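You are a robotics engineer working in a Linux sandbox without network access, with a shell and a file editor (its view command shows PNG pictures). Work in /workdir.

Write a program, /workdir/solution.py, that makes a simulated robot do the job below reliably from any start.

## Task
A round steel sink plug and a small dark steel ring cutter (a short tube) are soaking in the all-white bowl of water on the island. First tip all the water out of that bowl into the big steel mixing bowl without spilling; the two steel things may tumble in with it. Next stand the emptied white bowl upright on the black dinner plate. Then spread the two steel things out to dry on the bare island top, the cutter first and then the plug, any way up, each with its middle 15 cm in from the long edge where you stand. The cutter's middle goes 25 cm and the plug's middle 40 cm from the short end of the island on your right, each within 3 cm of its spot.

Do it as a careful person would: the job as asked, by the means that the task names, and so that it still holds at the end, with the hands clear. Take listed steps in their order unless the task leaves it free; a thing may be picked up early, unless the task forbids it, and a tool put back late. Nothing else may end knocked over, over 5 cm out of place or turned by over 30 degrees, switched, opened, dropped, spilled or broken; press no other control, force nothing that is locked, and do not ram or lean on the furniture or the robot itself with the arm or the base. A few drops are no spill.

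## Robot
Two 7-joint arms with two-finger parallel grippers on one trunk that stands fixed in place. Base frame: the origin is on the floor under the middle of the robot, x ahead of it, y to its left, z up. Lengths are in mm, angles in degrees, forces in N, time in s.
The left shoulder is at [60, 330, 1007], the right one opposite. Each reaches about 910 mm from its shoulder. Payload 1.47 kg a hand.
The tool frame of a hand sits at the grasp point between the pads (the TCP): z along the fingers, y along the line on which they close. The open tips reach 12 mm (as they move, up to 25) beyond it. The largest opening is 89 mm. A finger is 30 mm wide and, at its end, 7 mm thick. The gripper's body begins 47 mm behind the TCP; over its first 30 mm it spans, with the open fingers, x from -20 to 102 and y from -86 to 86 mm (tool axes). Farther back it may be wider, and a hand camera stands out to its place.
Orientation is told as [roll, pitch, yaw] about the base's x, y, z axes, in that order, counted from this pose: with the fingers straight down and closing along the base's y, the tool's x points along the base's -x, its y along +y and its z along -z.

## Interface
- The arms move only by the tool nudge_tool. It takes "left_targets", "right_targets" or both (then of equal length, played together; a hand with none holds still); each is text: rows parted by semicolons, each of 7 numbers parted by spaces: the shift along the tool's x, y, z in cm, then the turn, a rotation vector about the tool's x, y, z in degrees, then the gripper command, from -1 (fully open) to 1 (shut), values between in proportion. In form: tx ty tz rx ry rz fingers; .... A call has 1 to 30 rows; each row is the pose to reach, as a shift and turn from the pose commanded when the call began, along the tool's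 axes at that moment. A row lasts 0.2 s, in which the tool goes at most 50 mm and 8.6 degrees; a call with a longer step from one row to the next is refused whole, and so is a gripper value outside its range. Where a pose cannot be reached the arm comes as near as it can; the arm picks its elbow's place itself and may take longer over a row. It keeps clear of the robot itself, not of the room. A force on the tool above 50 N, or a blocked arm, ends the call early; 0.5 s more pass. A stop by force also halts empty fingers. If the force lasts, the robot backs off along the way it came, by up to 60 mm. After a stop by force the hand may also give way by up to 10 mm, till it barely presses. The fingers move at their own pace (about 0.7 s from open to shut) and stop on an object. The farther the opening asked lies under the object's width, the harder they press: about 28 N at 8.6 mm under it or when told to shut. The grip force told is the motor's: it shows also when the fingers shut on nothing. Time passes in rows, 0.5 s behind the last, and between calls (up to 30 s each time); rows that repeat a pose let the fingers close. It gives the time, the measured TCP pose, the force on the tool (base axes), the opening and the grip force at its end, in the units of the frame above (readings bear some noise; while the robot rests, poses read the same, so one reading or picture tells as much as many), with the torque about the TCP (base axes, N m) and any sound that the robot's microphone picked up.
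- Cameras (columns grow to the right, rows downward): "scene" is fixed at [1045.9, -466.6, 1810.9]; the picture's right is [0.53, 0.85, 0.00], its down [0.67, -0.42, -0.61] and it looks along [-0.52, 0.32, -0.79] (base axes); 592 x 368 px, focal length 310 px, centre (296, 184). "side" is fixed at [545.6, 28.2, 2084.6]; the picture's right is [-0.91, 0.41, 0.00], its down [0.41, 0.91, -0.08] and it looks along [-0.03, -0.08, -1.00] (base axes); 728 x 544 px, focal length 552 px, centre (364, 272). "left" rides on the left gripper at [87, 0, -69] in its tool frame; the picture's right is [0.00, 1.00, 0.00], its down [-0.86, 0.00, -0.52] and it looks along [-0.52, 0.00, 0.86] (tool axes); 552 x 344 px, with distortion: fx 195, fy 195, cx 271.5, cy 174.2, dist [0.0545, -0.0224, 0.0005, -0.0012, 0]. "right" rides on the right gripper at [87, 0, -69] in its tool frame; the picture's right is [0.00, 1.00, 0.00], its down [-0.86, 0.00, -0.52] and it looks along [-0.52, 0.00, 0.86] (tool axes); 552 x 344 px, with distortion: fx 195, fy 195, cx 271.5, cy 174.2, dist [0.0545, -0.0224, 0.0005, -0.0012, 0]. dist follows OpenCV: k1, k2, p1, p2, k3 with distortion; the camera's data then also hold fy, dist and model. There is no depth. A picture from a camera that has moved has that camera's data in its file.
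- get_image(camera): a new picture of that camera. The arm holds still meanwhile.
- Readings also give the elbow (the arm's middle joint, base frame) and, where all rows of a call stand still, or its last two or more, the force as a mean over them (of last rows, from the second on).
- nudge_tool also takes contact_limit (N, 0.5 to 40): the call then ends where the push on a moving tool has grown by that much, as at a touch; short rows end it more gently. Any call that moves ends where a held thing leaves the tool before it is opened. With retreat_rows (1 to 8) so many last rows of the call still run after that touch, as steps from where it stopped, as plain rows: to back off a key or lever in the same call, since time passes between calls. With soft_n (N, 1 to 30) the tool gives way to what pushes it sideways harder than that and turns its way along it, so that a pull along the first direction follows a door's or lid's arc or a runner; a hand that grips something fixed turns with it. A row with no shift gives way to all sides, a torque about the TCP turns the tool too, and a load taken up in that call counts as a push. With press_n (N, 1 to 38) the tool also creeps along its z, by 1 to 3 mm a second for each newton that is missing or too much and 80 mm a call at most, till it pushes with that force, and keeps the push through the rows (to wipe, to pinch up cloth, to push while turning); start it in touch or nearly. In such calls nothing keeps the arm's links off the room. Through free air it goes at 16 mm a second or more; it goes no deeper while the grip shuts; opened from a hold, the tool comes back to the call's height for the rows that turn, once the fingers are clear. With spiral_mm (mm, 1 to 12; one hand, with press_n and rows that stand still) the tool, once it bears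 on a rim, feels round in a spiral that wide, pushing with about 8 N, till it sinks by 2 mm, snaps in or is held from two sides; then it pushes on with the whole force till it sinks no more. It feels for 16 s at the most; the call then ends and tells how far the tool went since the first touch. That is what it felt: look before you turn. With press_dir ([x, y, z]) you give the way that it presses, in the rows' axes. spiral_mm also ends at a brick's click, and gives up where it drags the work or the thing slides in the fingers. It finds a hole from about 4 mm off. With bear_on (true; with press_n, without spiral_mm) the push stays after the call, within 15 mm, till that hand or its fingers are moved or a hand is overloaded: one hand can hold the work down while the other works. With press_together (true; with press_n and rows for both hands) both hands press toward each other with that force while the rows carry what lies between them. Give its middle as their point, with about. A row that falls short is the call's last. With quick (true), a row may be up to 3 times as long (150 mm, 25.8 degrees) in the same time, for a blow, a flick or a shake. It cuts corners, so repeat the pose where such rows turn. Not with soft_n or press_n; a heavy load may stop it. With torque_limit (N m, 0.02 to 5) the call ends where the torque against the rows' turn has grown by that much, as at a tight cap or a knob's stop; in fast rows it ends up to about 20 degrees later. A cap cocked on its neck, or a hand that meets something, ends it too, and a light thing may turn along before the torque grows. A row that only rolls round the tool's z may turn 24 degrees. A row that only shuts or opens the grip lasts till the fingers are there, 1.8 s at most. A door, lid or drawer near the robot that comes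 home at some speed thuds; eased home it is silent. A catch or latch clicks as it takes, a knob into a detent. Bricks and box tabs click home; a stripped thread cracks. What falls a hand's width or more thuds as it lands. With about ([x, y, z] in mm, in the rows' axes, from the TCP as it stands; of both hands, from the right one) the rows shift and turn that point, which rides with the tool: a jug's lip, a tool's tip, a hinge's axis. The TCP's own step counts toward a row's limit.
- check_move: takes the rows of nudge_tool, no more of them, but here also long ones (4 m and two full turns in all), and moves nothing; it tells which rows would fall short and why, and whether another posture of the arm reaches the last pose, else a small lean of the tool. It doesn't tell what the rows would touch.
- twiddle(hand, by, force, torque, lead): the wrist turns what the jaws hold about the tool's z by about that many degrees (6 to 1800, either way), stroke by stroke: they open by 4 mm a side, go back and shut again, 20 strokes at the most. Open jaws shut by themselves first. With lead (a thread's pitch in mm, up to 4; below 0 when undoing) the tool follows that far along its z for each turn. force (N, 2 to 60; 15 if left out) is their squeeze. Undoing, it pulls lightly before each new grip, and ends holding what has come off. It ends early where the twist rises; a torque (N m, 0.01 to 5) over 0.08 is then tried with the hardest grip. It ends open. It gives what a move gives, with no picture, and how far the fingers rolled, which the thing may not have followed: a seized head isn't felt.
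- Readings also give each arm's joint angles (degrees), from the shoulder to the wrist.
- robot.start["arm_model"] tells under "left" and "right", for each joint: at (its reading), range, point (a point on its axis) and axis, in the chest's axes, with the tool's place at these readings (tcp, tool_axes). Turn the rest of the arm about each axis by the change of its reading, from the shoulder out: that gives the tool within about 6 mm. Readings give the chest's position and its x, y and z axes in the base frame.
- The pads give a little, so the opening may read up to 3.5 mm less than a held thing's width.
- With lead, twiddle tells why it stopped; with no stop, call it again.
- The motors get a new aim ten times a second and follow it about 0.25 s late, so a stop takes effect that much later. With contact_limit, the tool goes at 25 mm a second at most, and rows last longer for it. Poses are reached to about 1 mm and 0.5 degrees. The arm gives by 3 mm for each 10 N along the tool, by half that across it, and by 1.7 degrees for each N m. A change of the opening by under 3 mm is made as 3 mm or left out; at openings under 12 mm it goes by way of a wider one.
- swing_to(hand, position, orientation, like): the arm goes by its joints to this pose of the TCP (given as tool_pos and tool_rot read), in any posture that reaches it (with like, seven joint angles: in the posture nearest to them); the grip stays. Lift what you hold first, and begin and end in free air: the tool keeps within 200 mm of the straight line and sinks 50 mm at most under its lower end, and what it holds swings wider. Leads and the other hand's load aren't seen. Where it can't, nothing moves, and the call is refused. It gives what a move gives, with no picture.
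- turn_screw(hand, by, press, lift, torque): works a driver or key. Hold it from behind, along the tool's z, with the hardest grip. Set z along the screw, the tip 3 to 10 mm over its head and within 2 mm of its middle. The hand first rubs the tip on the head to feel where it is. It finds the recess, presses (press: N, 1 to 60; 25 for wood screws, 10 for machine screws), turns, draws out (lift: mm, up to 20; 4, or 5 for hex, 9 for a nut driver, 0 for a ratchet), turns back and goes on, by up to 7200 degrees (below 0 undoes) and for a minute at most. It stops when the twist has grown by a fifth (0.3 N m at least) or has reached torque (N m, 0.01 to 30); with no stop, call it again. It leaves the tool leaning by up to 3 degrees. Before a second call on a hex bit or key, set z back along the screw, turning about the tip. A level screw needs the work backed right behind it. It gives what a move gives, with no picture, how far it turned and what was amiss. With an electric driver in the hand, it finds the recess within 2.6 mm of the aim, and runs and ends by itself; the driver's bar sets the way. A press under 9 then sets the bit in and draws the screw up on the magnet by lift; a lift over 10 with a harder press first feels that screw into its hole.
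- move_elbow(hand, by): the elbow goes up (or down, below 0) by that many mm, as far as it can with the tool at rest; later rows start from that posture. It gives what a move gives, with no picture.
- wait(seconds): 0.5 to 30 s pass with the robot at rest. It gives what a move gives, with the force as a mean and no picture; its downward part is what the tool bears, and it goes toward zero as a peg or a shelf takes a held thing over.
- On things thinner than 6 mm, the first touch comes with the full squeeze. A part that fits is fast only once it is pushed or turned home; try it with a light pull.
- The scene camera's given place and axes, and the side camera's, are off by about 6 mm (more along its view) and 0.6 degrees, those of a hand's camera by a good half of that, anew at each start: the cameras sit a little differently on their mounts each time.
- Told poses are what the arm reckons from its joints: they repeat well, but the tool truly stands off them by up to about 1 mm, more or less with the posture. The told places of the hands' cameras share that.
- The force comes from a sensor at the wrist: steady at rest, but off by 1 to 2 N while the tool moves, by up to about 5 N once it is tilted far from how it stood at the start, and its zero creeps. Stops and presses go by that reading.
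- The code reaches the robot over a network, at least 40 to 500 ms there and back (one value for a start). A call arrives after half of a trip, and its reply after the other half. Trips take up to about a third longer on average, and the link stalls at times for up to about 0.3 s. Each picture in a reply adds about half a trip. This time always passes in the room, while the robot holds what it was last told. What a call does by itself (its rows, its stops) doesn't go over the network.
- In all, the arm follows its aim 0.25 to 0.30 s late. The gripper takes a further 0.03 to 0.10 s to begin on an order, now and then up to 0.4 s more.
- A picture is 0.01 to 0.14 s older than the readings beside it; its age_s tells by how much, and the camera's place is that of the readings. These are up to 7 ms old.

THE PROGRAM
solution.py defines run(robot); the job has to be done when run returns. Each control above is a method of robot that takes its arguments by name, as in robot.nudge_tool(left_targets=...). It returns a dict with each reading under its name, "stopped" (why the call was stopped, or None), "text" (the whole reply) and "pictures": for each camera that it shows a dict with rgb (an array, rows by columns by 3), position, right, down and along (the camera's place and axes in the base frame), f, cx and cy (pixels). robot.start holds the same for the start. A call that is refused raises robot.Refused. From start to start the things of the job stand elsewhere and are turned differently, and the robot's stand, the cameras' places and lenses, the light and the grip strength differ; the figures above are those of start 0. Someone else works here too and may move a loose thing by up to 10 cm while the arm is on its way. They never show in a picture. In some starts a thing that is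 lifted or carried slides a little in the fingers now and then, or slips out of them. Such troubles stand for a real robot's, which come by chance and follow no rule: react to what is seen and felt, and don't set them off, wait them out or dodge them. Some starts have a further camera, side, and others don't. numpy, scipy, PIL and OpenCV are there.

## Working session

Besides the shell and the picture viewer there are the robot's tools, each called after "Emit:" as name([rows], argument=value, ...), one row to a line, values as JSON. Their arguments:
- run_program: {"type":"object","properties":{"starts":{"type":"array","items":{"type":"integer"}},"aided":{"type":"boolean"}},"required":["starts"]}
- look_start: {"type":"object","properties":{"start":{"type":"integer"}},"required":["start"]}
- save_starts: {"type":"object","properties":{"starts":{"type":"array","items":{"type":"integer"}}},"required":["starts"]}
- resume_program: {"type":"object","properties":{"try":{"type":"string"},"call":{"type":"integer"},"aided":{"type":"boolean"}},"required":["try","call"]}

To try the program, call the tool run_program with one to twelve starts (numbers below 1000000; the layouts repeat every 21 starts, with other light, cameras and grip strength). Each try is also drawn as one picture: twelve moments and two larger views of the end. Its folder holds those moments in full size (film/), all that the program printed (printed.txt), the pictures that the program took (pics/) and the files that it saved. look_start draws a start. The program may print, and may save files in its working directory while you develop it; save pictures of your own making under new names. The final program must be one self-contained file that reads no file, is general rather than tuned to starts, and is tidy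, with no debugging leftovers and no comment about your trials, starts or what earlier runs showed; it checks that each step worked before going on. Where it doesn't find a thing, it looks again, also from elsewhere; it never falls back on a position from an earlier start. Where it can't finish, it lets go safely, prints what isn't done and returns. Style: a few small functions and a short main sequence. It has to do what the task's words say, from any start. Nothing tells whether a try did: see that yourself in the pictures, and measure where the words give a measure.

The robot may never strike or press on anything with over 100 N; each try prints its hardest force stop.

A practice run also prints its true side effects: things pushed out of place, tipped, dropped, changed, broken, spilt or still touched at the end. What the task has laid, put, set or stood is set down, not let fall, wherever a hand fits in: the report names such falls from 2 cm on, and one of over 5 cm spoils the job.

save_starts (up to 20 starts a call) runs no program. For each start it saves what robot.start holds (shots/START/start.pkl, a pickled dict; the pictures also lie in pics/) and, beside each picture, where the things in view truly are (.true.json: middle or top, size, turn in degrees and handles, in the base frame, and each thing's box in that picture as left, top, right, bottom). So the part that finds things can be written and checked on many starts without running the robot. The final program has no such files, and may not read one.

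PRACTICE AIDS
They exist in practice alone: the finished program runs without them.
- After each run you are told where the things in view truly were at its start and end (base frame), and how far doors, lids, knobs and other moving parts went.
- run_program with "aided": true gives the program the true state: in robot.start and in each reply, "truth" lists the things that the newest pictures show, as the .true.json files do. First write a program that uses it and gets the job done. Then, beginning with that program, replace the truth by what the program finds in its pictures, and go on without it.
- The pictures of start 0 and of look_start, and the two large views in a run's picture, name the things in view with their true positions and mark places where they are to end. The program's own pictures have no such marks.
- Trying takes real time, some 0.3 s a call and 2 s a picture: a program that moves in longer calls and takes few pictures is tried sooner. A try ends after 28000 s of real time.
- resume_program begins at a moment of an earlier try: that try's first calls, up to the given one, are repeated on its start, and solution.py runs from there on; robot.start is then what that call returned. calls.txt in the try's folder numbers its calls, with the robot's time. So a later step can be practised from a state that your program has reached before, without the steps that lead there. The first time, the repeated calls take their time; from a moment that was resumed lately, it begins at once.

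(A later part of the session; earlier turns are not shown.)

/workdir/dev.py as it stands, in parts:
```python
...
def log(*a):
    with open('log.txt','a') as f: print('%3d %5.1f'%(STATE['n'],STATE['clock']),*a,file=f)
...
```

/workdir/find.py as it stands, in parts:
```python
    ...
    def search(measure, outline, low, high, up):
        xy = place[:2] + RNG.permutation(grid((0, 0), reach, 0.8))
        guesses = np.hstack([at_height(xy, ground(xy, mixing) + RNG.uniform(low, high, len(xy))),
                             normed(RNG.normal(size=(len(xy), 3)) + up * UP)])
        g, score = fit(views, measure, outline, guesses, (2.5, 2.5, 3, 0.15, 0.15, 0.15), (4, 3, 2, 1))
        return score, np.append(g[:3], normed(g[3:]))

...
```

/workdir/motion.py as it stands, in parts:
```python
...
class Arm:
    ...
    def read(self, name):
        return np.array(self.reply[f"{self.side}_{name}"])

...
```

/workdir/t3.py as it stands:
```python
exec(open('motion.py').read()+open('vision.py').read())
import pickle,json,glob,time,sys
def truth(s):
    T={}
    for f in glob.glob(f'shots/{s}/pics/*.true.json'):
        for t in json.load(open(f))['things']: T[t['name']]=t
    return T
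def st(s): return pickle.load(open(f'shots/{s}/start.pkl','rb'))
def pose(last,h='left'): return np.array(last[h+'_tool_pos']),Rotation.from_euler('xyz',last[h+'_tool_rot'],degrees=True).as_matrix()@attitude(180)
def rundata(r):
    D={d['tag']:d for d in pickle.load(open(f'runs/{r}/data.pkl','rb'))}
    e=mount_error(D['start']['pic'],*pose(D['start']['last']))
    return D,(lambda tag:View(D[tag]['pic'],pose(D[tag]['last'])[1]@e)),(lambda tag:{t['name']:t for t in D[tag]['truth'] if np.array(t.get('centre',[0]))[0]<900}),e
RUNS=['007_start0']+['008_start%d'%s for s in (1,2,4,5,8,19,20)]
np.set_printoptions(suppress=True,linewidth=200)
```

```bash
cd /workdir; grep -v "< fit" runs/009_start4/log.txt | head -12 | cut -c1-260; grep -v "< fit" runs/009_start0/log.txt | head -150 | cut -c1-230
```

```text
  3   5.5       [ 280 -520 1276] F [0.2, 0.4, -0.2] gap 88.9 q [-136, -43, 37, 80, 34, 131, 46] 
  3   5.5 < shade (0.22 0.00) W[560, 70, 934]/0 M[464, 406, 962]/0 P[780, 0, 912]/0 C[560, 48, 930]/0 G[560, 70, 921]/0
  3   5.5 < shade (-1.04 0.00) W[560, 70, 934]/0 M[464, 406, 962]/0 P[780, 0, 912]/0 C[560, 48, 930]/0 G[560, 70, 921]/0
  3   5.5 < spot_dishes ([560.5  68.4] [782.3  -2. ] [464.3 404.4] False) W[560, 70, 934]/0 M[464, 406, 962]/0 P[780, 0, 912]/0 C[560, 48, 930]/0 G[560, 70, 921]/0
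  4   5.5    check: left hand would fall short: row 6 (row 6: the arm would meet the robot's body; short by 6.0 mm and 118.0 degrees; another posture of the arm reaches the last pose)
  4   5.5 Traceback (most recent call last):
  File "solution.py", line 761, in run
    try: _run(Spy(robot))
         ~~~~^^^^^^^^^^^^
  File "solution.py", line 707, in run
    mixing = watch_mixing_bowl(arm, mixing)
  File "solution.py", line 438, in watch_mixing_bowl
  3   4.5       [ 280 -520 1276] F [-0.4, 0.2, -0.2] gap 88.8 q [-136, -44, 37, 81, 34, 131, 46] 
  3   4.5 < shade (0.18 0.00) W[610, -30, 934]/0 M[516, 305, 962]/0 P[830, -100, 912]/0 C[610, -52, 930]/0 G[610, -30, 921]/0
  3   4.5 < shade (-1.00 0.00) W[610, -30, 934]/0 M[516, 305, 962]/0 P[830, -100, 912]/0 C[610, -52, 930]/0 G[610, -30, 921]/0
  3   4.5 < spot_dishes ([607.9 -34.7] [ 828.4 -105.7] [514.  300.2] False) W[610, -30, 934]/0 M[516, 305, 962]/0 P[830, -100, 912]/0 C[610, -52, 930]/0 G[610, -30, 921]/0
  5  21.9       [ 444  250 1164] F [0.0, 0.2, -0.1] gap 88.8 q [9, -25, -4, 114, 12, 79, -47] {"left joints allow a turn about the tool's z of": '[190.0, -240.0]'}
  6  25.9       [ 498  301 1110] F [0.0, -0.2, -0.5] gap 88.8 q [-5, -27, 7, 128, 5, 54, -4] {"left joints allow a turn about the tool's z of": '[220.0, -220.0]'}
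  9  25.9 < locate [517.5 304.9] W[610, -30, 934]/0 M[516, 305, 962]/0 P[830, -100, 912]/0 C[610, -52, 930]/0 G[610, -30, 921]/0
  9  25.9 > take_bowl (. [607.9 -34.7]) W[610, -30, 934]/0 M[516, 305, 962]/0 P[830, -100, 912]/0 C[610, -52, 930]/0 G[610, -30, 921]/0
 11  35.2       [ 499   55 1101] F [-0.1, -0.3, -0.3] gap 31.4 q [20, -9, 11, 112, 2, 56, -85] {"left joints allow a turn about the tool's z of": '[90.0, -260.0]'}
 12  37.3       [ 499   38 1100] F [0.3, -0.1, -0.4] gap 31.4 q [22, -9, 11, 112, 3, 53, -92] {"left joints allow a turn about the tool's z of": '[80.0, -270.0]'}
 14  39.2       [ 523   22 1033] F [0.5, -0.3, -0.1] gap 31.4 q [22, -1, 12, 116, 1, 42, -90] {"left joints allow a turn about the tool's z of": '[80.0, -260.0]'}
 17  39.2 < locate [610.6 -30.9] W[610, -30, 934]/0 M[516, 305, 962]/0 P[830, -100, 912]/0 C[610, -52, 930]/0 G[610, -30, 921]/0
 19  42.5       [ 535   19 1006] F [-0.1, 0.1, 0.0] gap 31.4 q [22, 2, 12, 116, 0, 38, -90] {"left joints allow a turn about the tool's z of": '[80.0, -260.0]'}
 20  46.3       [555   6 950] F [-0.1, 0.1, -0.5] gap 31.4 q [22, 10, 12, 116, -3, 31, -88] {"left joints allow a turn about the tool's z of": '[90.0, -270.0]'}
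 21  47.5       [554   6 949] F [-1.1, 0.8, -0.4] gap 13.7 q [22, 10, 12, 116, -3, 31, -88] {"left joints allow a turn about the tool's z of": '[90.0, -270.0]'}
 23  49.9       [555   6 974] F [0.2, -0.2, -4.9] gap 13.7 q [22, 8, 12, 114, -3, 35, -88] {"left joints allow a turn about the tool's z of": '[90.0, -270.0]'}
 23  49.9 < take_bowl [610.6 -30.9] W[613, -32, 959]/1 M[516, 305, 962]/0 P[830, -100, 912]/0 C[613, -54, 955]/1 G[613, -32, 947]/1
 23  49.9 > pour (. [517.5 304.9]) W[613, -32, 959]/1 M[516, 305, 962]/0 P[830, -100, 912]/0 C[613, -54, 955]/1 G[613, -32, 947]/1
 25  52.8       [ 555    6 1106] F [0.0, -0.3, -4.6] gap 13.7 q [21, 4, 12, 97, -1, 56, -89] {"left joints allow a turn about the tool's z of": '[80.0, -260.0]'}
 27  59.6       [ 512  219 1107] F [0.2, 0.0, -4.6] gap 13.7 q [16, 4, 9, 91, -22, 94, 22] {"left joints allow a turn about the tool's z of": '[190.0, -150.0]'}
 30  59.6 < locate [518.3 304.8] W[517, 287, 1091]/1 M[516, 305, 962]/0 P[830, -100, 912]/0 C[537, 299, 1087]/1 G[517, 288, 1079]/1
 32  63.1       [ 514  218 1106] F [0.2, -0.1, -4.5] gap 13.7 q [16, 4, 9, 91, -22, 94, 22] {"left joints allow a turn about the tool's z of": '[190.0, -150.0]'}
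 33  69.9       [ 515  233 1066] F [-0.2, 0.0, -3.5] gap 13.7 q [3, -2, -8, 109, 37, 81, -17] {"left joints allow a turn about the tool's z of": '[150.0, -190.0]'}
 34  76.8       [ 518  300 1094] F [-1.3, -0.2, -3.4] gap 13.7 q [-14, 18, -16, 106, 74, 118, -39] {"left joints allow a turn about the tool's z of": '[130.0, -210.0]'}
 35  78.2       [ 518  300 1094] F [-1.3, 0.0, -3.2] gap 13.7 q [-14, 18, -16, 106, 74, 118, -39] {"left joints allow a turn about the tool's z of": '[130.0, -210.0]'}
 37  81.2       [ 518  301 1203] F [-1.1, -0.1, -3.5] gap 13.7 q [-15, 12, -16, 99, 79, 122, -24] {"left joints allow a turn about the tool's z of": '[150.0, -200.0]'}
 38  81.2 < bowl_is_empty True W[516, 261, 1144]/112 M[516, 305, 962]/0 P[830, -100, 912]/0 C[485, 342, 914]/90 G[509, 330, 929]/22
 40  88.1       [ 514  219 1107] F [0.0, 0.7, -3.6] gap 13.7 q [15, 4, 10, 91, -22, 94, 22] {"left joints allow a turn about the tool's z of": '[190.0, -150.0]'}
 40  88.1 < pour [518.3 304.8] W[518, 287, 1091]/1 M[516, 305, 962]/0 P[830, -100, 912]/0 C[485, 342, 914]/90 G[509, 330, 929]/22
 42  94.7       [ 675  -19 1090] F [-0.1, -0.5, -4.1] gap 13.7 q [13, 32, 26, 63, -17, 64, -82] {"left joints allow a turn about the tool's z of": '[100.0, -270.0]'}
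 45  94.7 < locate [834.2 -97.8] W[735, -53, 1075]/1 M[516, 305, 962]/0 P[830, -100, 912]/0 C[485, 342, 914]/90 G[509, 330, 929]/22
 45  94.7 > set_bowl_down (. [834.2 -97.8] 906.00) W[735, -53, 1075]/1 M[516, 305, 962]/0 P[830, -100, 912]/0 C[485, 342, 914]/90 G[509, 330, 929]/22
 47 100.8       [760 -56 975] F [-0.3, -0.5, -3.8] gap 13.7 q [16, 49, 22, 60, -23, 41, -80] {"left joints allow a turn about the tool's z of": '[100.0, -280.0]'}
 48 104.8       [759 -56 948] F [1.1, -0.2, -2.2] gap 13.7 q [16, 50, 21, 64, -23, 36, -79] {"left joints allow a turn about the tool's z of": '[110.0, -280.0]', 'stopped in row 16 (left hand)': 'the force on the tool changed by a
 49 106.0       [760 -57 949] F [1.0, -0.7, 0.4] gap 22.6 q [16, 50, 21, 63, -23, 37, -79] {"left joints allow a turn about the tool's z of": '[110.0, -280.0]'}
 50 107.3       [760 -57 949] F [0.8, -0.7, 1.7] gap 31.1 q [16, 50, 21, 63, -23, 36, -79] {"left joints allow a turn about the tool's z of": '[110.0, -280.0]'}
 52 111.0       [ 721  -35 1013] F [-0.1, -0.4, -0.8] gap 31.4 q [12, 36, 24, 76, -21, 38, -79] {"left joints allow a turn about the tool's z of": '[110.0, -280.0]'}
 52 111.0 < set_bowl_down None W[1000, -340, 934]/0 M[516, 305, 962]/0 P[830, -100, 912]/0 C[485, 342, 914]/90 G[509, 330, 929]/22
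 55 111.0 < locate [821.4 -92.4] W[1000, -340, 934]/0 M[516, 305, 962]/0 P[830, -100, 912]/0 C[485, 342, 914]/90 G[509, 330, 929]/22
 57 118.8       [ 670   -7 1099] F [0.2, -0.4, -0.7] gap 31.4 q [6, 21, 28, 84, -15, 44, -82] {"left joints allow a turn about the tool's z of": '[100.0, -270.0]'}
 59 124.5       [ 562  -66 1228] F [0.0, 0.0, -0.5] gap 31.4 q [16, 22, 26, 56, 2, 78, -25] {"left joints allow a turn about the tool's z of": '[160.0, -200.0]'}
 60 124.5 < drying_spots ([ 534. -211.  900.] [532.7 -61.  900. ]) W[820, -91, 940]/0 M[516, 305, 962]/0 P[830, -100, 912]/0 C[485, 342, 914]/90 G[509, 330, 929]/22
 60 124.5 > lay_out (. cutter [ 534. -211.  900.] [518.3 304.8]) W[820, -91, 940]/0 M[516, 305, 962]/0 P[830, -100, 912]/0 C[485, 342, 914]/90 G[509, 330, 929]/22
 62 127.6       [ 562  -66 1228] F [0.0, 0.2, -0.3] gap 88.8 q [16, 22, 26, 56, 2, 78, -25] {"left joints allow a turn about the tool's z of": '[160.0, -200.0]'}
 64 132.4       [ 502  305 1110] F [0.2, -0.4, -0.7] gap 88.8 q [-8, -26, 9, 127, 6, 54, -5] {"left joints allow a turn about the tool's z of": '[220.0, -220.0]'}
 67 132.4 < locate [517.4 304.8] W[820, -91, 940]/0 M[516, 305, 962]/0 P[830, -100, 912]/0 C[485, 342, 914]/90 G[509, 330, 929]/22
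 69 136.4       [ 445  307 1080] F [-0.1, -0.6, -0.6] gap 88.8 q [-6, -38, 8, 140, 7, 53, -6] {"left joints allow a turn about the tool's z of": '[220.0, -220.0]'}
 71 138.1       [ 470  306 1025] F [0.1, -0.6, -0.6] gap 88.8 q [-6, -31, 9, 145, 8, 42, -6] {"left joints allow a turn about the tool's z of": '[220.0, -220.0]'}
 74 140.3       [ 493  347 1026] F [0.0, -0.4, -0.7] gap 88.8 q [-8, -26, 4, 141, 7, 40, -12] {"left joints allow a turn about the tool's z of": '[210.0, -230.0]'}
 77 142.7       [ 489  263 1026] F [0.0, -0.3, -0.6] gap 88.8 q [-6, -27, 14, 141, 6, 40, 1] {"left joints allow a turn about the tool's z of": '[230.0, -210.0]'}
 78 142.7 < spot_steel {plug:[508.41 332.2  919.88   0.25  -0.32   0.91]} W[820, -91, 940]/0 M[516, 305, 962]/0 P[830, -100, 912]/0 C[485, 342, 914]/90 G[509, 330, 929]/22
 78 142.7 < covered True W[820, -91, 940]/0 M[516, 305, 962]/0 P[830, -100, 912]/0 C[485, 342, 914]/90 G[509, 330, 929]/22
 78 142.7 > move_plug_aside (. {plug:[508.41 332.2  919.88   0.25  -0.32   0.91]} [517.4 304.8]) W[820, -91, 940]/0 M[516, 305, 962]/0 P[830, -100, 912]/0 C[485, 342, 914]/90 G[509, 330, 929]/22
 79 142.7 < plan_grasp ([517.  321.4 950.4] R(y-151 l24) 19) W[820, -91, 940]/0 M[516, 305, 962]/0 P[830, -100, 912]/0 C[485, 342, 914]/90 G[509, 330, 929]/22
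 79 142.7 > pick (. [517.  321.4 950.4] R(y-151 l24) 19) W[820, -91, 940]/0 M[516, 305, 962]/0 P[830, -100, 912]/0 C[485, 342, 914]/90 G[509, 330, 929]/22
 81 149.3       [ 488  263 1070] F [0.3, -0.2, -0.1] gap 88.8 q [-7, -29, 15, 135, 7, 48, 0] {"left joints allow a turn about the tool's z of": '[230.0, -210.0]'}
 83 156.4       [ 517  299 1070] F [-0.3, -0.1, 0.2] gap 34.8 q [8, 15, -3, 79, -2, 107, -119] {"left joints allow a turn about the tool's z of": '[60.0, -300.0]'}
 84 159.6       [ 523  308 1070] F [0.0, -0.2, -0.1] gap 34.8 q [10, 12, 1, 84, -16, 102, -140] {"left joints allow a turn about the tool's z of": '[30.0, -320.0]'}
 85 164.1       [523 308 982] F [-0.1, -0.2, 0.0] gap 34.8 q [10, 13, 1, 98, -16, 88, -137] {"left joints allow a turn about the tool's z of": '[40.0, -320.0]'}
 86 167.9       [516 321 951] F [0.1, -0.2, 0.0] gap 34.8 q [9, 12, 1, 104, -16, 82, -137] {"left joints allow a turn about the tool's z of": '[40.0, -320.0]'}
 87 169.4       [517 320 951] F [0.0, -0.1, 0.4] gap 20.7 q [9, 13, 1, 104, -16, 83, -137] {"left joints allow a turn about the tool's z of": '[40.0, -320.0]'}
 88 171.8       [524 308 982] F [-0.1, 0.0, -0.7] gap 20.4 q [10, 13, 2, 98, -16, 88, -137] {"left joints allow a turn about the tool's z of": '[40.0, -320.0]'}
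 88 171.8 < pick True W[820, -91, 940]/0 M[516, 305, 962]/0 P[830, -100, 912]/0 C[485, 342, 914]/90 G[518, 315, 961]/23
 89 174.8       [535 265 982] F [-0.6, 1.4, -0.3] gap 20.4 q [12, 17, 3, 92, -15, 91, -133] {"left joints allow a turn about the tool's z of": '[40.0, -320.0]'}
 90 178.3       [535 265 968] F [-0.8, 1.2, -0.4] gap 20.4 q [12, 18, 4, 94, -15, 89, -132] {"left joints allow a turn about the tool's z of": '[40.0, -360.0]', 'stopped in row 13 (left hand)': 'the force on the tool changed by as
 90 178.3 > release (.) W[820, -91, 940]/0 M[519, 300, 963]/1 P[830, -100, 912]/0 C[526, 289, 915]/90 G[529, 273, 946]/23
 91 179.5       [535 265 968] F [-0.2, 0.4, 0.2] gap 37.7 q [12, 18, 4, 94, -15, 89, -132] {"left joints allow a turn about the tool's z of": '[40.0, -360.0]'}
 93 182.1       [ 542  250 1004] F [-0.5, 0.5, -0.2] gap 37.7 q [13, 19, 4, 85, -15, 96, -132] {"left joints allow a turn about the tool's z of": '[40.0, -320.0]'}
 93 182.1 < release None W[820, -91, 940]/0 M[527, 283, 962]/0 P[830, -100, 912]/0 C[555, 247, 914]/90 G[534, 260, 929]/22
 93 182.1 < move_plug_aside None W[820, -91, 940]/0 M[527, 283, 962]/0 P[830, -100, 912]/0 C[555, 247, 914]/90 G[534, 260, 929]/22
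 95 183.6       [ 542  250 1039] F [0.3, -0.2, -0.6] gap 88.8 q [13, 19, 4, 80, -15, 101, -134] {"left joints allow a turn about the tool's z of": '[40.0, -320.0]'}
 97 185.6       [ 559  229 1100] F [0.2, 0.2, 0.0] gap 88.8 q [16, 28, 5, 56, -16, 116, -135] {"left joints allow a turn about the tool's z of": '[40.0, -330.0]'}
 99 192.7       [ 512  291 1108] F [0.9, 0.5, -0.5] gap 88.8 q [0, -18, -2, 118, 16, 65, -38] {"left joints allow a turn about the tool's z of": '[190.0, -220.0]'}
100 195.9       [ 501  305 1110] F [0.3, -0.2, -0.5] gap 88.8 q [-8, -27, 9, 128, 6, 54, -5] {"left joints allow a turn about the tool's z of": '[220.0, -220.0]'}
103 195.9 < locate [530.5 279.4] W[820, -91, 940]/0 M[529, 279, 962]/0 P[830, -100, 912]/0 C[557, 243, 914]/90 G[536, 256, 929]/22
105 199.9       [ 459  286 1080] F [0.2, -0.3, -0.4] gap 88.8 q [-5, -35, 9, 138, 8, 51, -6] {"left joints allow a turn about the tool's z of": '[220.0, -220.0]'}
107 201.6       [ 484  284 1026] F [0.3, -0.3, -0.3] gap 88.8 q [-5, -28, 10, 142, 8, 40, -6] {"left joints allow a turn about the tool's z of": '[220.0, -220.0]'}
110 203.8       [ 509  324 1026] F [0.2, 0.1, -0.6] gap 88.8 q [-6, -23, 6, 139, 8, 40, -12] {"left joints allow a turn about the tool's z of": '[210.0, -230.0]'}
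113 206.3       [ 499  240 1025] F [0.2, -0.2, -0.3] gap 88.8 q [-4, -24, 15, 139, 6, 39, 1] {"left joints allow a turn about the tool's z of": '[230.0, -210.0]'}
114 206.3 < spot_steel {plug:[540.27 253.08 919.72  -0.26   0.32   0.91]} W[820, -91, 940]/0 M[529, 279, 962]/0 P[830, -100, 912]/0 C[557, 243, 914]/90 G[536, 256, 929]/22
114 206.3 < covered True W[820, -91, 940]/0 M[529, 279, 962]/0 P[830, -100, 912]/0 C[557, 243, 914]/90 G[536, 256, 929]/22
114 206.3 > move_plug_aside (. {plug:[540.27 253.08 919.72  -0.26   0.32   0.91]} [530.5 279.4]) W[820, -91, 940]/0 M[529, 279, 962]/0 P[830, -100, 912]/0 C[557, 243, 914]/90 G[536, 256, 929]/22
115 206.3 < plan_grasp ([531.7 263.5 950. ] R(y-12 l24) 19) W[820, -91, 940]/0 M[529, 279, 962]/0 P[830, -100, 912]/0 C[557, 243, 914]/90 G[536, 256, 929]/22
115 206.3 > pick (. [531.7 263.5 950. ] R(y-12 l24) 19) W[820, -91, 940]/0 M[529, 279, 962]/0 P[830, -100, 912]/0 C[557, 243, 914]/90 G[536, 256, 929]/22
117 212.8       [ 499  240 1069] F [0.1, 0.0, -0.6] gap 88.8 q [-4, -26, 14, 133, 6, 47, 1] {"left joints allow a turn about the tool's z of": '[220.0, -210.0]'}
119 215.2       [ 533  272 1070] F [0.0, 0.0, -0.2] gap 34.8 q [-1, -13, 0, 120, 22, 59, -22] {"left joints allow a turn about the tool's z of": '[160.0, -200.0]'}
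120 219.5       [534 272 983] F [0.1, 0.0, -0.1] gap 34.8 q [0, -10, 0, 130, 26, 46, -28] {"left joints allow a turn about the tool's z of": '[150.0, -200.0]'}
121 223.4       [532 263 950] F [0.2, -0.1, -0.2] gap 34.8 q [1, -7, 1, 134, 28, 40, -30] {"left joints allow a turn about the tool's z of": '[150.0, -200.0]'}
122 224.6       [532 263 950] F [0.3, 0.0, 0.0] gap 20.4 q [1, -7, 1, 134, 28, 40, -30] {"left joints allow a turn about the tool's z of": '[150.0, -200.0]'}
123 227.1       [534 272 984] F [0.1, -0.1, -0.8] gap 20.4 q [0, -9, 0, 130, 26, 46, -28] {"left joints allow a turn about the tool's z of": '[150.0, -200.0]'}
123 227.1 < pick True W[820, -91, 940]/0 M[529, 279, 962]/0 P[830, -100, 912]/0 C[557, 243, 914]/90 G[539, 265, 963]/22
124 230.5       [511 318 983] F [0.2, -0.1, -0.5] gap 20.4 q [-2, -13, -4, 134, 26, 49, -34] {"left joints allow a turn about the tool's z of": '[200.0, -210.0]'}
125 233.9       [512 318 971] F [0.7, -0.8, -0.1] gap 20.4 q [-2, -12, -4, 134, 26, 47, -35] {"left joints allow a turn about the tool's z of": '[140.0, -210.0]', 'stopped in row 13 (left hand)': 'the force on the tool changed by 
125 233.9 > release (.) W[820, -91, 940]/0 M[529, 279, 963]/0 P[830, -100, 912]/0 C[557, 243, 914]/90 G[516, 311, 950]/22
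126 235.2       [511 317 971] F [0.0, -1.9, 0.0] gap 37.7 q [-2, -12, -4, 135, 26, 47, -35] {"left joints allow a turn about the tool's z of": '[140.0, -210.0]'}
128 237.7       [ 514  328 1010] F [0.1, -0.3, -0.3] gap 38.1 q [-3, -14, -5, 130, 24, 53, -33] {"left joints allow a turn about the tool's z of": '[150.0, -210.0]'}
128 237.7 < release None W[820, -91, 940]/0 M[528, 287, 962]/0 P[830, -100, 912]/0 C[556, 250, 914]/90 G[520, 302, 917]/0
128 237.7 < move_plug_aside None W[820, -91, 940]/0 M[528, 287, 962]/0 P[830, -100, 912]/0 C[556, 250, 914]/90 G[520, 302, 917]/0
130 239.8       [ 514  327 1040] F [0.1, 0.1, -0.3] gap 88.8 q [-3, -15, -5, 126, 23, 58, -30] {"left joints allow a turn about the tool's z of": '[150.0, -210.0]'}
132 241.7       [ 496  348 1100] F [0.3, 0.0, -0.2] gap 88.8 q [-5, -18, -7, 119, 20, 69, -30] {"left joints allow a turn about the tool's z of": '[150.0, -210.0]'}
134 244.1       [ 514  282 1110] F [0.2, 0.2, -0.4] gap 88.8 q [-6, -24, 10, 125, 6, 53, -5] {"left joints allow a turn about the tool's z of": '[220.0, -220.0]'}
137 244.1 < locate [529.9 287. ] W[820, -91, 940]/0 M[528, 287, 962]/0 P[830, -100, 912]/0 C[556, 250, 914]/90 G[520, 302, 917]/0
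139 248.0       [ 457  294 1079] F [0.1, 0.1, -0.5] gap 88.8 q [-5, -36, 8, 139, 8, 51, -6] {"left joints allow a turn about the tool's z of": '[220.0, -220.0]'}
141 249.7       [ 483  291 1025] F [0.1, -0.3, -0.2] gap 88.8 q [-5, -28, 9, 143, 8, 40, -6] {"left joints allow a turn about the tool's z of": '[220.0, -220.0]'}
144 251.9       [ 507  331 1025] F [0.1, -0.2, -0.7] gap 88.8 q [-6, -23, 5, 139, 8, 40, -12] {"left joints allow a turn about the tool's z of": '[210.0, -230.0]'}
147 254.4       [ 499  247 1026] F [0.3, -0.3, -0.8] gap 88.8 q [-4, -24, 15, 139, 6, 39, 1] {"left joints allow a turn about the tool's z of": '[230.0, -210.0]'}
148 254.4 < spot_steel {cutter:[558.31 248.39 913.19   0.79   0.61  -0.07] plug:[521.59 301.87 906.66  -0.02   0.02   1.  ]} W[820, -91, 940]/0 M[528, 287, 962]/0 P[830, -100, 912]/0 C[556, 250, 914]/90 G[520, 302, 917]/0
148 254.4 < plan_grasp None W[820, -91, 940]/0 M[528, 287, 962]/0 P[830, -100, 912]/0 C[556, 250, 914]/90 G[520, 302, 917]/0
148 254.4 < covered False W[820, -91, 940]/0 M[528, 287, 962]/0 P[830, -100, 912]/0 C[556, 250, 914]/90 G[520, 302, 917]/0
148 254.4 > move_plug_aside (. {cutter:[558.31 248.39 913.19   0.79   0.61  -0.07] plug:[521.59 301.87 906.66  -0.02   0.02   1.  ]} [529.9 287. ]) W[820, -91, 940]/0 M[528, 287, 962]/0 P[830, -100, 912]/0 C[556, 250, 914]/90 G[52
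149 254.4 < plan_grasp ([521.3 302.1 939.4] R(y-44 l1) 19) W[820, -91, 940]/0 M[528, 287, 962]/0 P[830, -100, 912]/0 C[556, 250, 914]/90 G[520, 302, 917]/0
149 254.4 > pick (. [521.3 302.1 939.4] R(y-44 l1) 19) W[820, -91, 940]/0 M[528, 287, 962]/0 P[830, -100, 912]/0 C[556, 250, 914]/90 G[520, 302, 917]/0
151 262.0       [ 498  248 1070] F [0.1, -0.1, -0.6] gap 88.8 q [-4, -26, 14, 133, 6, 47, 1] {"left joints allow a turn about the tool's z of": '[220.0, -210.0]'}
153 266.2       [ 521  302 1070] F [0.0, 0.1, -0.2] gap 34.8 q [-1, -4, 4, 105, 2, 78, -41] {"left joints allow a turn about the tool's z of": '[130.0, -210.0]'}
154 271.0       [521 302 974] F [0.2, 0.0, -0.3] gap 34.8 q [-1, -3, 4, 119, 2, 62, -41] {"left joints allow a turn about the tool's z of": '[130.0, -210.0]'}
155 274.7       [521 302 939] F [0.1, 0.4, -0.3] gap 34.8 q [-1, -1, 4, 123, 1, 57, -41] {"left joints allow a turn about the tool's z of": '[130.0, -210.0]'}
156 275.9       [521 302 939] F [0.2, -0.1, -0.1] gap 20.4 q [-1, -1, 4, 123, 1, 57, -41] {"left joints allow a turn about the tool's z of": '[130.0, -210.0]'}
157 278.1       [520 302 975] F [0.1, 0.0, -0.6] gap 20.4 q [-1, -3, 4, 119, 2, 62, -41] {"left joints allow a turn about the tool's z of": '[130.0, -210.0]'}
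157 278.1 < pick True W[820, -91, 940]/0 M[528, 287, 962]/0 P[830, -100, 912]/0 C[557, 250, 914]/90 G[520, 303, 953]/0
158 279.6       [511 312 974] F [0.4, 0.0, -0.7] gap 20.4 q [-2, -4, 3, 121, 2, 62, -43] {"left joints allow a turn about the tool's z of": '[130.0, -220.0]'}
159 283.9       [511 312 948] F [0.2, 0.3, -0.6] gap 20.0 q [-1, -3, 3, 124, 2, 58, -43] {"left joints allow a turn about the tool's z of": '[130.0, -210.0]', 'stopped in row 18 (left hand)': 'the force on the tool changed by as m
159 283.9 > release (.) W[820, -91, 940]/0 M[528, 288, 962]/0 P[830, -100, 912]/0 C[557, 250, 914]/90 G[511, 312, 926]/4
160 285.2       [512 312 948] F [0.0, 0.4, -0.3] gap 37.7 q [-1, -3, 3, 124, 2, 58, -43] {"left joints allow a turn about the tool's z of": '[130.0, -210.0]'}
162 287.7       [511 311 988] F [0.0, 0.3, 0.0] gap 37.7 q [-1, -5, 3, 119, 1, 65, -42] {"left joints allow a turn about the tool's z of": '[130.0, -220.0]'}
162 287.7 < release None W[820, -91, 940]/0 M[528, 288, 962]/0 P[830, -100, 912]/0 C[557, 250, 914]/90 G[512, 311, 922]/8
162 287.7 < move_plug_aside None W[820, -91, 940]/0 M[528, 288, 962]/0 P[830, -100, 912]/0 C[557, 250, 914]/90 G[512, 311, 922]/8
164 289.5       [ 511  311 1040] F [0.2, 0.3, -0.5] gap 88.8 q [-1, -6, 3, 112, 1, 73, -42] {"left joints allow a turn about the tool's z of": '[130.0, -220.0]'}
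166 291.2       [ 510  312 1100] F [-0.1, 0.0, -0.3] gap 88.8 q [-1, -6, 3, 102, 1, 83, -42] {"left joints allow a turn about the tool's z of": '[130.0, -220.0]'}
168 295.4       [ 514  288 1111] F [0.2, 0.0, -0.1] gap 88.8 q [-5, -24, 9, 125, 5, 53, -4] {"left joints allow a turn about the tool's z of": '[220.0, -220.0]'}
171 295.4 < locate [529.6 287.7] W[820, -91, 940]/0 M[528, 288, 962]/0 P[830, -100, 912]/0 C[557, 250, 914]/90 G[512, 311, 922]/8
173 299.3       [ 458  293 1080] F [0.1, 0.0, -0.5] gap 88.8 q [-4, -35, 7, 138, 6, 52, -5] {"left joints allow a turn about the tool's z of": '[220.0, -220.0]'}
175 301.1       [ 484  291 1025] F [0.3, 0.4, -0.7] gap 88.8 q [-4, -28, 8, 142, 6, 41, -4] {"left joints allow a turn about the tool's z of": '[220.0, -220.0]'}
178 303.3       [ 507  332 1026] F [0.1, -0.2, -0.6] gap 88.8 q [-5, -23, 4, 139, 6, 40, -10] {"left joints allow a turn about the tool's z of": '[210.0, -230.0]'}
181 305.8       [ 500  246 1026] F [0.1, -0.1, -0.4] gap 88.8 q [-3, -24, 14, 139, 4, 40, 3] {"left joints allow a turn about the tool's z of": '[230.0, -210.0]'}
182 305.8 < spot_steel {cutter:[558.44 249.4  913.36   0.78   0.63  -0.06] plug:[511.8  312.36 910.91   0.09  -0.09   0.99]} W[820, -91, 940]/0 M[528, 288, 962]/0 P[830, -100, 912]/0 C[557, 250, 914]/90 G[512, 311, 922]/8
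183 305.8 < plan_grasp ([553.  258.  933.2] R(y-51 l13) 30) W[820, -91, 940]/0 M[528, 288, 962]/0 P[830, -100, 912]/0 C[557, 250, 914]/90 G[512, 311, 922]/8
183 305.8 < covered False W[820, -91, 940]/0 M[528, 288, 962]/0 P[830, -100, 912]/0 C[557, 250, 914]/90 G[512, 311, 922]/8
183 305.8 > pick (. [553.  258.  933.2] R(y-51 l13) 30) W[820, -91, 940]/0 M[528, 288, 962]/0 P[830, -100, 912]/0 C[557, 250, 914]/90 G[512, 311, 922]/8
185 312.4       [ 500  248 1070] F [-0.1, -0.5, -0.3] gap 88.8 q [-3, -25, 13, 133, 4, 48, 3] {"left joints allow a turn about the tool's z of": '[230.0, -210.0]'}
187 316.3       [ 554  258 1069] F [0.1, 0.0, -0.2] gap 45.9 q [3, -1, 0, 103, 12, 72, -51] {"left joints allow a turn about the tool's z of": '[120.0, -220.0]'}
188 321.4       [554 258 968] F [0.2, 0.1, -0.1] gap 45.9 q [4, 2, 0, 117, 13, 56, -54] {"left joints allow a turn about the tool's z of": '[120.0, -220.0]'}
189 324.9       [553 258 938] F [-0.5, 0.1, 1.0] gap 45.9 q [4, 3, 1, 120, 14, 51, -55] {"left joints allow a turn about the tool's z of": '[120.0, -230.0]', 'stopped in row 14 (left hand)': 'the force on the tool changed by as mu
190 325.9       [553 258 940] F [-0.1, 0.1, -0.1] gap 45.9 q [4, 3, 1, 120, 14, 52, -55] {"left joints allow a turn about the tool's z of": '[120.0, -230.0]'}
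191 327.4       [553 258 940] F [-0.1, 0.1, 0.1] gap 30.3 q [4, 3, 1, 120, 14, 52, -55] {"left joints allow a turn about the tool's z of": '[120.0, -230.0]'}
192 329.4       [554 259 968] F [-0.1, 0.2, -0.2] gap 30.3 q [3, 2, 0, 117, 13, 56, -54] {"left joints allow a turn about the tool's z of": '[120.0, -220.0]'}
192 329.4 < pick True W[820, -91, 940]/0 M[528, 288, 962]/0 P[830, -100, 912]/0 C[559, 252, 942]/90 G[512, 312, 922]/8
192 329.4 > carry_out (. cutter [558.44 249.4  913.36   0.78   0.63  -0.06] ([553.  258.  933.2] R(y-51 l13) 30) [ 534. -211.  900.]) W[820, -91, 940]/0 M[528, 288, 962]/0 P[830, -100, 912]/0 C[559, 252, 942]/90 G[512, 312, 922]/8
194 332.4       [ 556  259 1099] F [-0.1, 0.0, -0.3] gap 30.3 q [3, -1, 0, 98, 11, 77, -50] {"left joints allow a turn about the tool's z of": '[120.0, -220.0]'}
196 338.1       [ 488 -158 1099] F [-0.1, 0.0, -0.3] gap 30.3 q [31, 17, 22, 83, -8, 57, 5] {"left joints allow a turn about the tool's z of": '[200.0, -170.0]'}
198 340.9       [ 526 -201  969] F [-0.1, 0.2, -0.1] gap 30.3 q [34, 32, 19, 83, -14, 43, 8] {"left joints allow a turn about the tool's z of": '[200.0, -190.0]'}
```

```bash
cd /workdir && cat > lg.py <<'EOF'
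import sys,re
# usage: lg.py run from to [m: with moves] [f: with fits] [t: with truth]
run,a,b=sys.argv[1],int(sys.argv[2]),int(sys.argv[3]); o=sys.argv[4] if len(sys.argv)>4 else ''
last={}
for l in open(f'runs/{run}/log.txt'):
    m=re.match(r'\s*(\d+) +[\d.]+ (.*)',l)
    if not m:
        if 'Trouble' in l or 'Error' in l: print(l.strip())
        continue
    n,t=int(m[1]),m[2]
    tt=re.findall(r'([WMPCG])(\[[-\d, ]+\]/\d+)',t); t=re.sub(r'[WMPCG]\[[-\d, ]+\]/\d+ ?','',t)
    t=re.sub(r'\{?"(left|right) joints allow[^:]*: \'[^\']*\',? ?\}?','',t); t=re.sub(r"'stopped in row (\d+) \(left hand\)': ['\"]the force on the tool changed.*",r'TOUCH\1',t); t=re.sub(r' +',' ',t)
    if not a<=n<=b: continue
    if t.startswith(' [') and 'm' not in o and not re.search("'",t): continue
    if t.startswith('< fit') and 'f' not in o: continue
    if re.match(r'< (shade|release|carry_out|move_plug_aside|set_bowl_down|pour)|> (pick|release|pour|carry_out|move_plug|take_bowl)',t) and 'v' not in o: continue
    ch=[k+v.replace(' ','') for k,v in tt if last.get(k)!=v]; last.update(tt)
    print(n,t.strip()[:190],*ch)
EOF
python3 lg.py 009_start0 196 215 m;python3 lg.py 009_start0 216 443
```

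```text
196 [ 488 -158 1099] F [-0.1, 0.0, -0.3] gap 30.3 q [31, 17, 22, 83, -8, 57, 5]
198 [ 526 -201 969] F [-0.1, 0.2, -0.1] gap 30.3 q [34, 32, 19, 83, -14, 43, 8]
199 [ 526 -201 934] F [-0.2, 0.4, 0.9] gap 30.3 q [35, 34, 18, 86, -15, 39, 9] TOUCH20
200 [ 526 -201 934] F [-0.1, 0.1, -0.2] gap 48.5 q [35, 33, 18, 86, -15, 39, 9]
202 [ 526 -201 974] F [-0.4, 0.0, -0.3] gap 48.8 q [34, 31, 19, 83, -14, 44, 8]
204 [ 525 -200 1041] F [-0.1, 0.0, -0.4] gap 88.8 q [35, 30, 20, 75, -12, 54, 6]
206 [ 514 -187 1079] F [-0.5, 0.1, -0.3] gap 88.4 q [34, 26, 20, 74, -11, 58, 6]
208 [ 487 -156 1079] F [-0.3, 0.1, 0.0] gap 88.8 q [30, 15, 22, 90, -7, 52, 4]
210 [ 503 -175 1026] F [-0.1, 0.1, 0.1] gap 88.4 q [32, 22, 20, 90, -10, 46, 6]
213 [ 548 -162 1025] F [0.3, 0.2, -0.6] gap 88.4 q [29, 26, 20, 83, -9, 48, 1]
raise Trouble(f"the {name} is not on its spot")
<run_path>.Trouble: the cutter is not on its spot
217 < spot_steel {cutter:[ 552.86 -230.1 907.59 0.73 0.68 -0.08]} W[820,-91,940]/0 M[528,288,962]/0 P[830,-100,912]/0 C[552,-229,910]/90 G[512,312,922]/8
217 < plan_grasp None
226 < locate [529.7 287.8]
237 < spot_steel {plug:[512.21 312.4 911.56 0.07 -0.09 0.99]}
237 < covered True
238 < plan_grasp ([514. 309.1 945.8] R(y11 l6) 19)
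246 < pick True G[513,308,957]/8
260 < locate [529.5 287.9] G[545,267,921]/6
271 < spot_steel {cutter:[546.9 266.46 916.97 -0.01 0.11 0.99] plug:[547.9 266.07 910.65 -0.12 0.04 0.99]}
271 < plan_grasp None
271 < covered True
272 < plan_grasp ([548.9 272.4 946.9] R(y-138 l7) 19)
281 < pick True M[530,286,962]/0 G[544,269,956]/6
296 < locate [531.1 286.5] M[529,286,962]/0 G[515,305,919]/3
307 < spot_steel {plug:[515.27 305.36 908.86 0.03 0. 1. ]}
307 < covered True
308 < plan_grasp ([516.1 305.7 942.3] R(y-75 l2) 19)
316 < pick True G[516,306,954]/3
330 < locate [530.9 286.1] G[549,265,922]/8
341 < spot_steel {plug:[551.66 264.04 911.63 -0.13 0.1 0.99]}
341 < covered True
342 < plan_grasp ([545.9 266.8 945.5] R(y33 l13) 19)
350 < pick True M[530,286,962]/0 G[546,269,957]/8
364 < locate [531.5 285.8] G[512,306,921]/6
375 < spot_steel {plug:[511.87 306.66 910.21 0.06 -0.1 0.99]}
375 < covered True
376 < plan_grasp ([514.3 303.3 943.8] R(y18 l7) 19)
384 < pick True G[514,302,955]/6
398 < locate [531.5 285.5] G[552,267,922]/8
409 < spot_steel {cutter:[553.24 265.13 916.84 -0.02 0.11 0.99] plug:[554.58 265.39 911.79 -0.16 0.09 0.98]}
409 < plan_grasp None
409 < covered True
409 < plan_grasp None
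418 < locate [531.7 285.7]
429 < spot_steel {cutter:[553.28 265.55 917.5 0.04 -0.1 -0.99] plug:[554.39 265.36 911.07 -0.17 0.08 0.98]}
429 < plan_grasp None
429 < covered True
430 < plan_grasp ([549.5 268.4 949.1] R(y1 l17) 19)
438 < pick True G[553,269,957]/8
443 Traceback (most recent call last):
raise Trouble(f"the {name} is not on its spot")
<run_path>.Trouble: the cutter is not on its spot
443 END G[511,306,921]/6
```

```bash
cd /workdir && python3 - <<'EOF'
exec(open('t3.py').read())
seen=set()
for s in range(21):
    d=st(s); k=str([np.round(d[h+x],-1).astype(int).tolist() for h in('left','right') for x in('_tool_pos','_tool_rot','_joint angles')])
    print(s,k)
print(d['arm_model']['left']['range'])
EOF
```

```text
0 [[300, 110, 1310], [0, 0, 0], [40, -10, 0, 70, 0, 120, -140], [330, -330, 1310], [0, 0, 0], [-50, -20, 30, 80, 10, 130, 160]]
1 [[290, 130, 1280], [0, 0, 0], [40, -20, 0, 80, 0, 120, -140], [330, -330, 1280], [0, 0, 0], [60, -30, -30, 90, -20, 120, -160]]
2 [[290, 120, 1280], [0, 0, 0], [40, -20, 0, 80, 0, 120, -140], [300, -110, 1280], [0, 0, 0], [40, -10, 0, 80, 0, 120, -140]]
3 [[300, 120, 1280], [0, 0, 0], [40, -20, 0, 80, 0, 120, -140], [330, -330, 1280], [0, 0, 0], [90, -40, -30, 80, -30, 130, -140]]
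4 [[320, 230, 1280], [0, 0, 0], [50, -20, -20, 90, -10, 120, -150], [330, -330, 1280], [0, 0, 0], [40, -30, -20, 90, -10, 120, -160]]
5 [[220, 240, 1340], [0, 0, 0], [50, -30, -10, 70, -10, 130, -140], [320, 30, 1280], [0, 0, 0], [40, 10, 20, 50, 0, 120, -120]]
6 [[260, 190, 1330], [0, 0, 0], [60, -20, -10, 70, -10, 130, -140], [310, -60, 1280], [0, 0, 0], [40, -10, 0, 70, 0, 120, -130]]
7 [[260, 180, 1330], [0, 0, 0], [50, -20, -10, 70, 0, 130, -140], [330, -330, 1230], [0, 0, 0], [-50, -40, 20, 100, 20, 110, 160]]
8 [[290, 150, 1280], [0, 0, 0], [50, -20, -10, 80, 0, 120, -140], [300, -100, 1280], [0, 0, 0], [40, -10, 0, 80, 0, 120, -140]]
9 [[260, 190, 1320], [0, 0, 0], [50, -20, -10, 80, 0, 130, -140], [310, -70, 1300], [0, 0, 0], [40, 0, 10, 60, 0, 120, -130]]
10 [[280, 150, 1300], [0, 0, 0], [50, -20, -10, 80, 0, 120, -140], [310, -80, 1280], [0, 0, 0], [40, -10, 0, 70, 0, 120, -140]]
11 [[300, 100, 1280], [0, 0, 0], [40, -10, 0, 80, 0, 120, -140], [290, -130, 1280], [0, 0, 0], [50, -20, 0, 80, 0, 120, -140]]
12 [[390, 50, 1280], [0, 0, 0], [30, 10, 10, 50, 0, 120, -140], [350, -380, 1280], [0, 0, 0], [-70, -30, 30, 80, 20, 120, 150]]
13 [[310, 100, 1280], [0, 0, 0], [40, -10, 0, 80, 0, 120, -140], [330, -330, 1280], [0, 0, 0], [80, -40, -30, 80, -30, 130, -140]]
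14 [[290, 130, 1300], [0, 0, 0], [50, -20, 0, 70, 0, 120, -140], [330, -330, 1300], [0, 0, 0], [-60, -30, 30, 80, 20, 130, 160]]
15 [[340, 200, 1280], [0, 0, 0], [60, -20, -20, 80, -10, 120, -140], [300, -110, 1280], [0, 0, 0], [40, -20, 0, 80, 0, 120, -140]]
16 [[290, 140, 1280], [0, 0, 0], [50, -20, -10, 80, 0, 120, -140], [330, -330, 1280], [0, 0, 0], [-60, -30, 30, 90, 20, 120, 150]]
17 [[310, 100, 1280], [0, 0, 0], [50, -10, 0, 80, 0, 120, -140], [330, -330, 1280], [0, 0, 0], [-60, -30, 30, 90, 20, 120, 150]]
18 [[340, 190, 1280], [0, 0, 0], [60, -20, -20, 80, -10, 120, -140], [330, -330, 1280], [0, 0, 0], [70, -40, -30, 90, -20, 120, -150]]
19 [[300, 120, 1280], [0, 0, 0], [40, -20, 0, 80, 0, 120, -140], [330, -330, 1280], [0, 0, 0], [-50, -30, 20, 90, 10, 120, 160]]
20 [[340, 200, 1280], [0, 0, 0], [80, -20, -30, 80, -10, 120, -140], [300, -100, 1280], [0, 0, 0], [40, -10, 0, 80, 0, 120, -140]]
[[-175.0, 175.0], [-116.0, 118.0], [-175.0, 175.0], [-3.0, 181.0], [-175.0, 175.0], [-95.0, 178.0], [-175.0, 175.0]]
```

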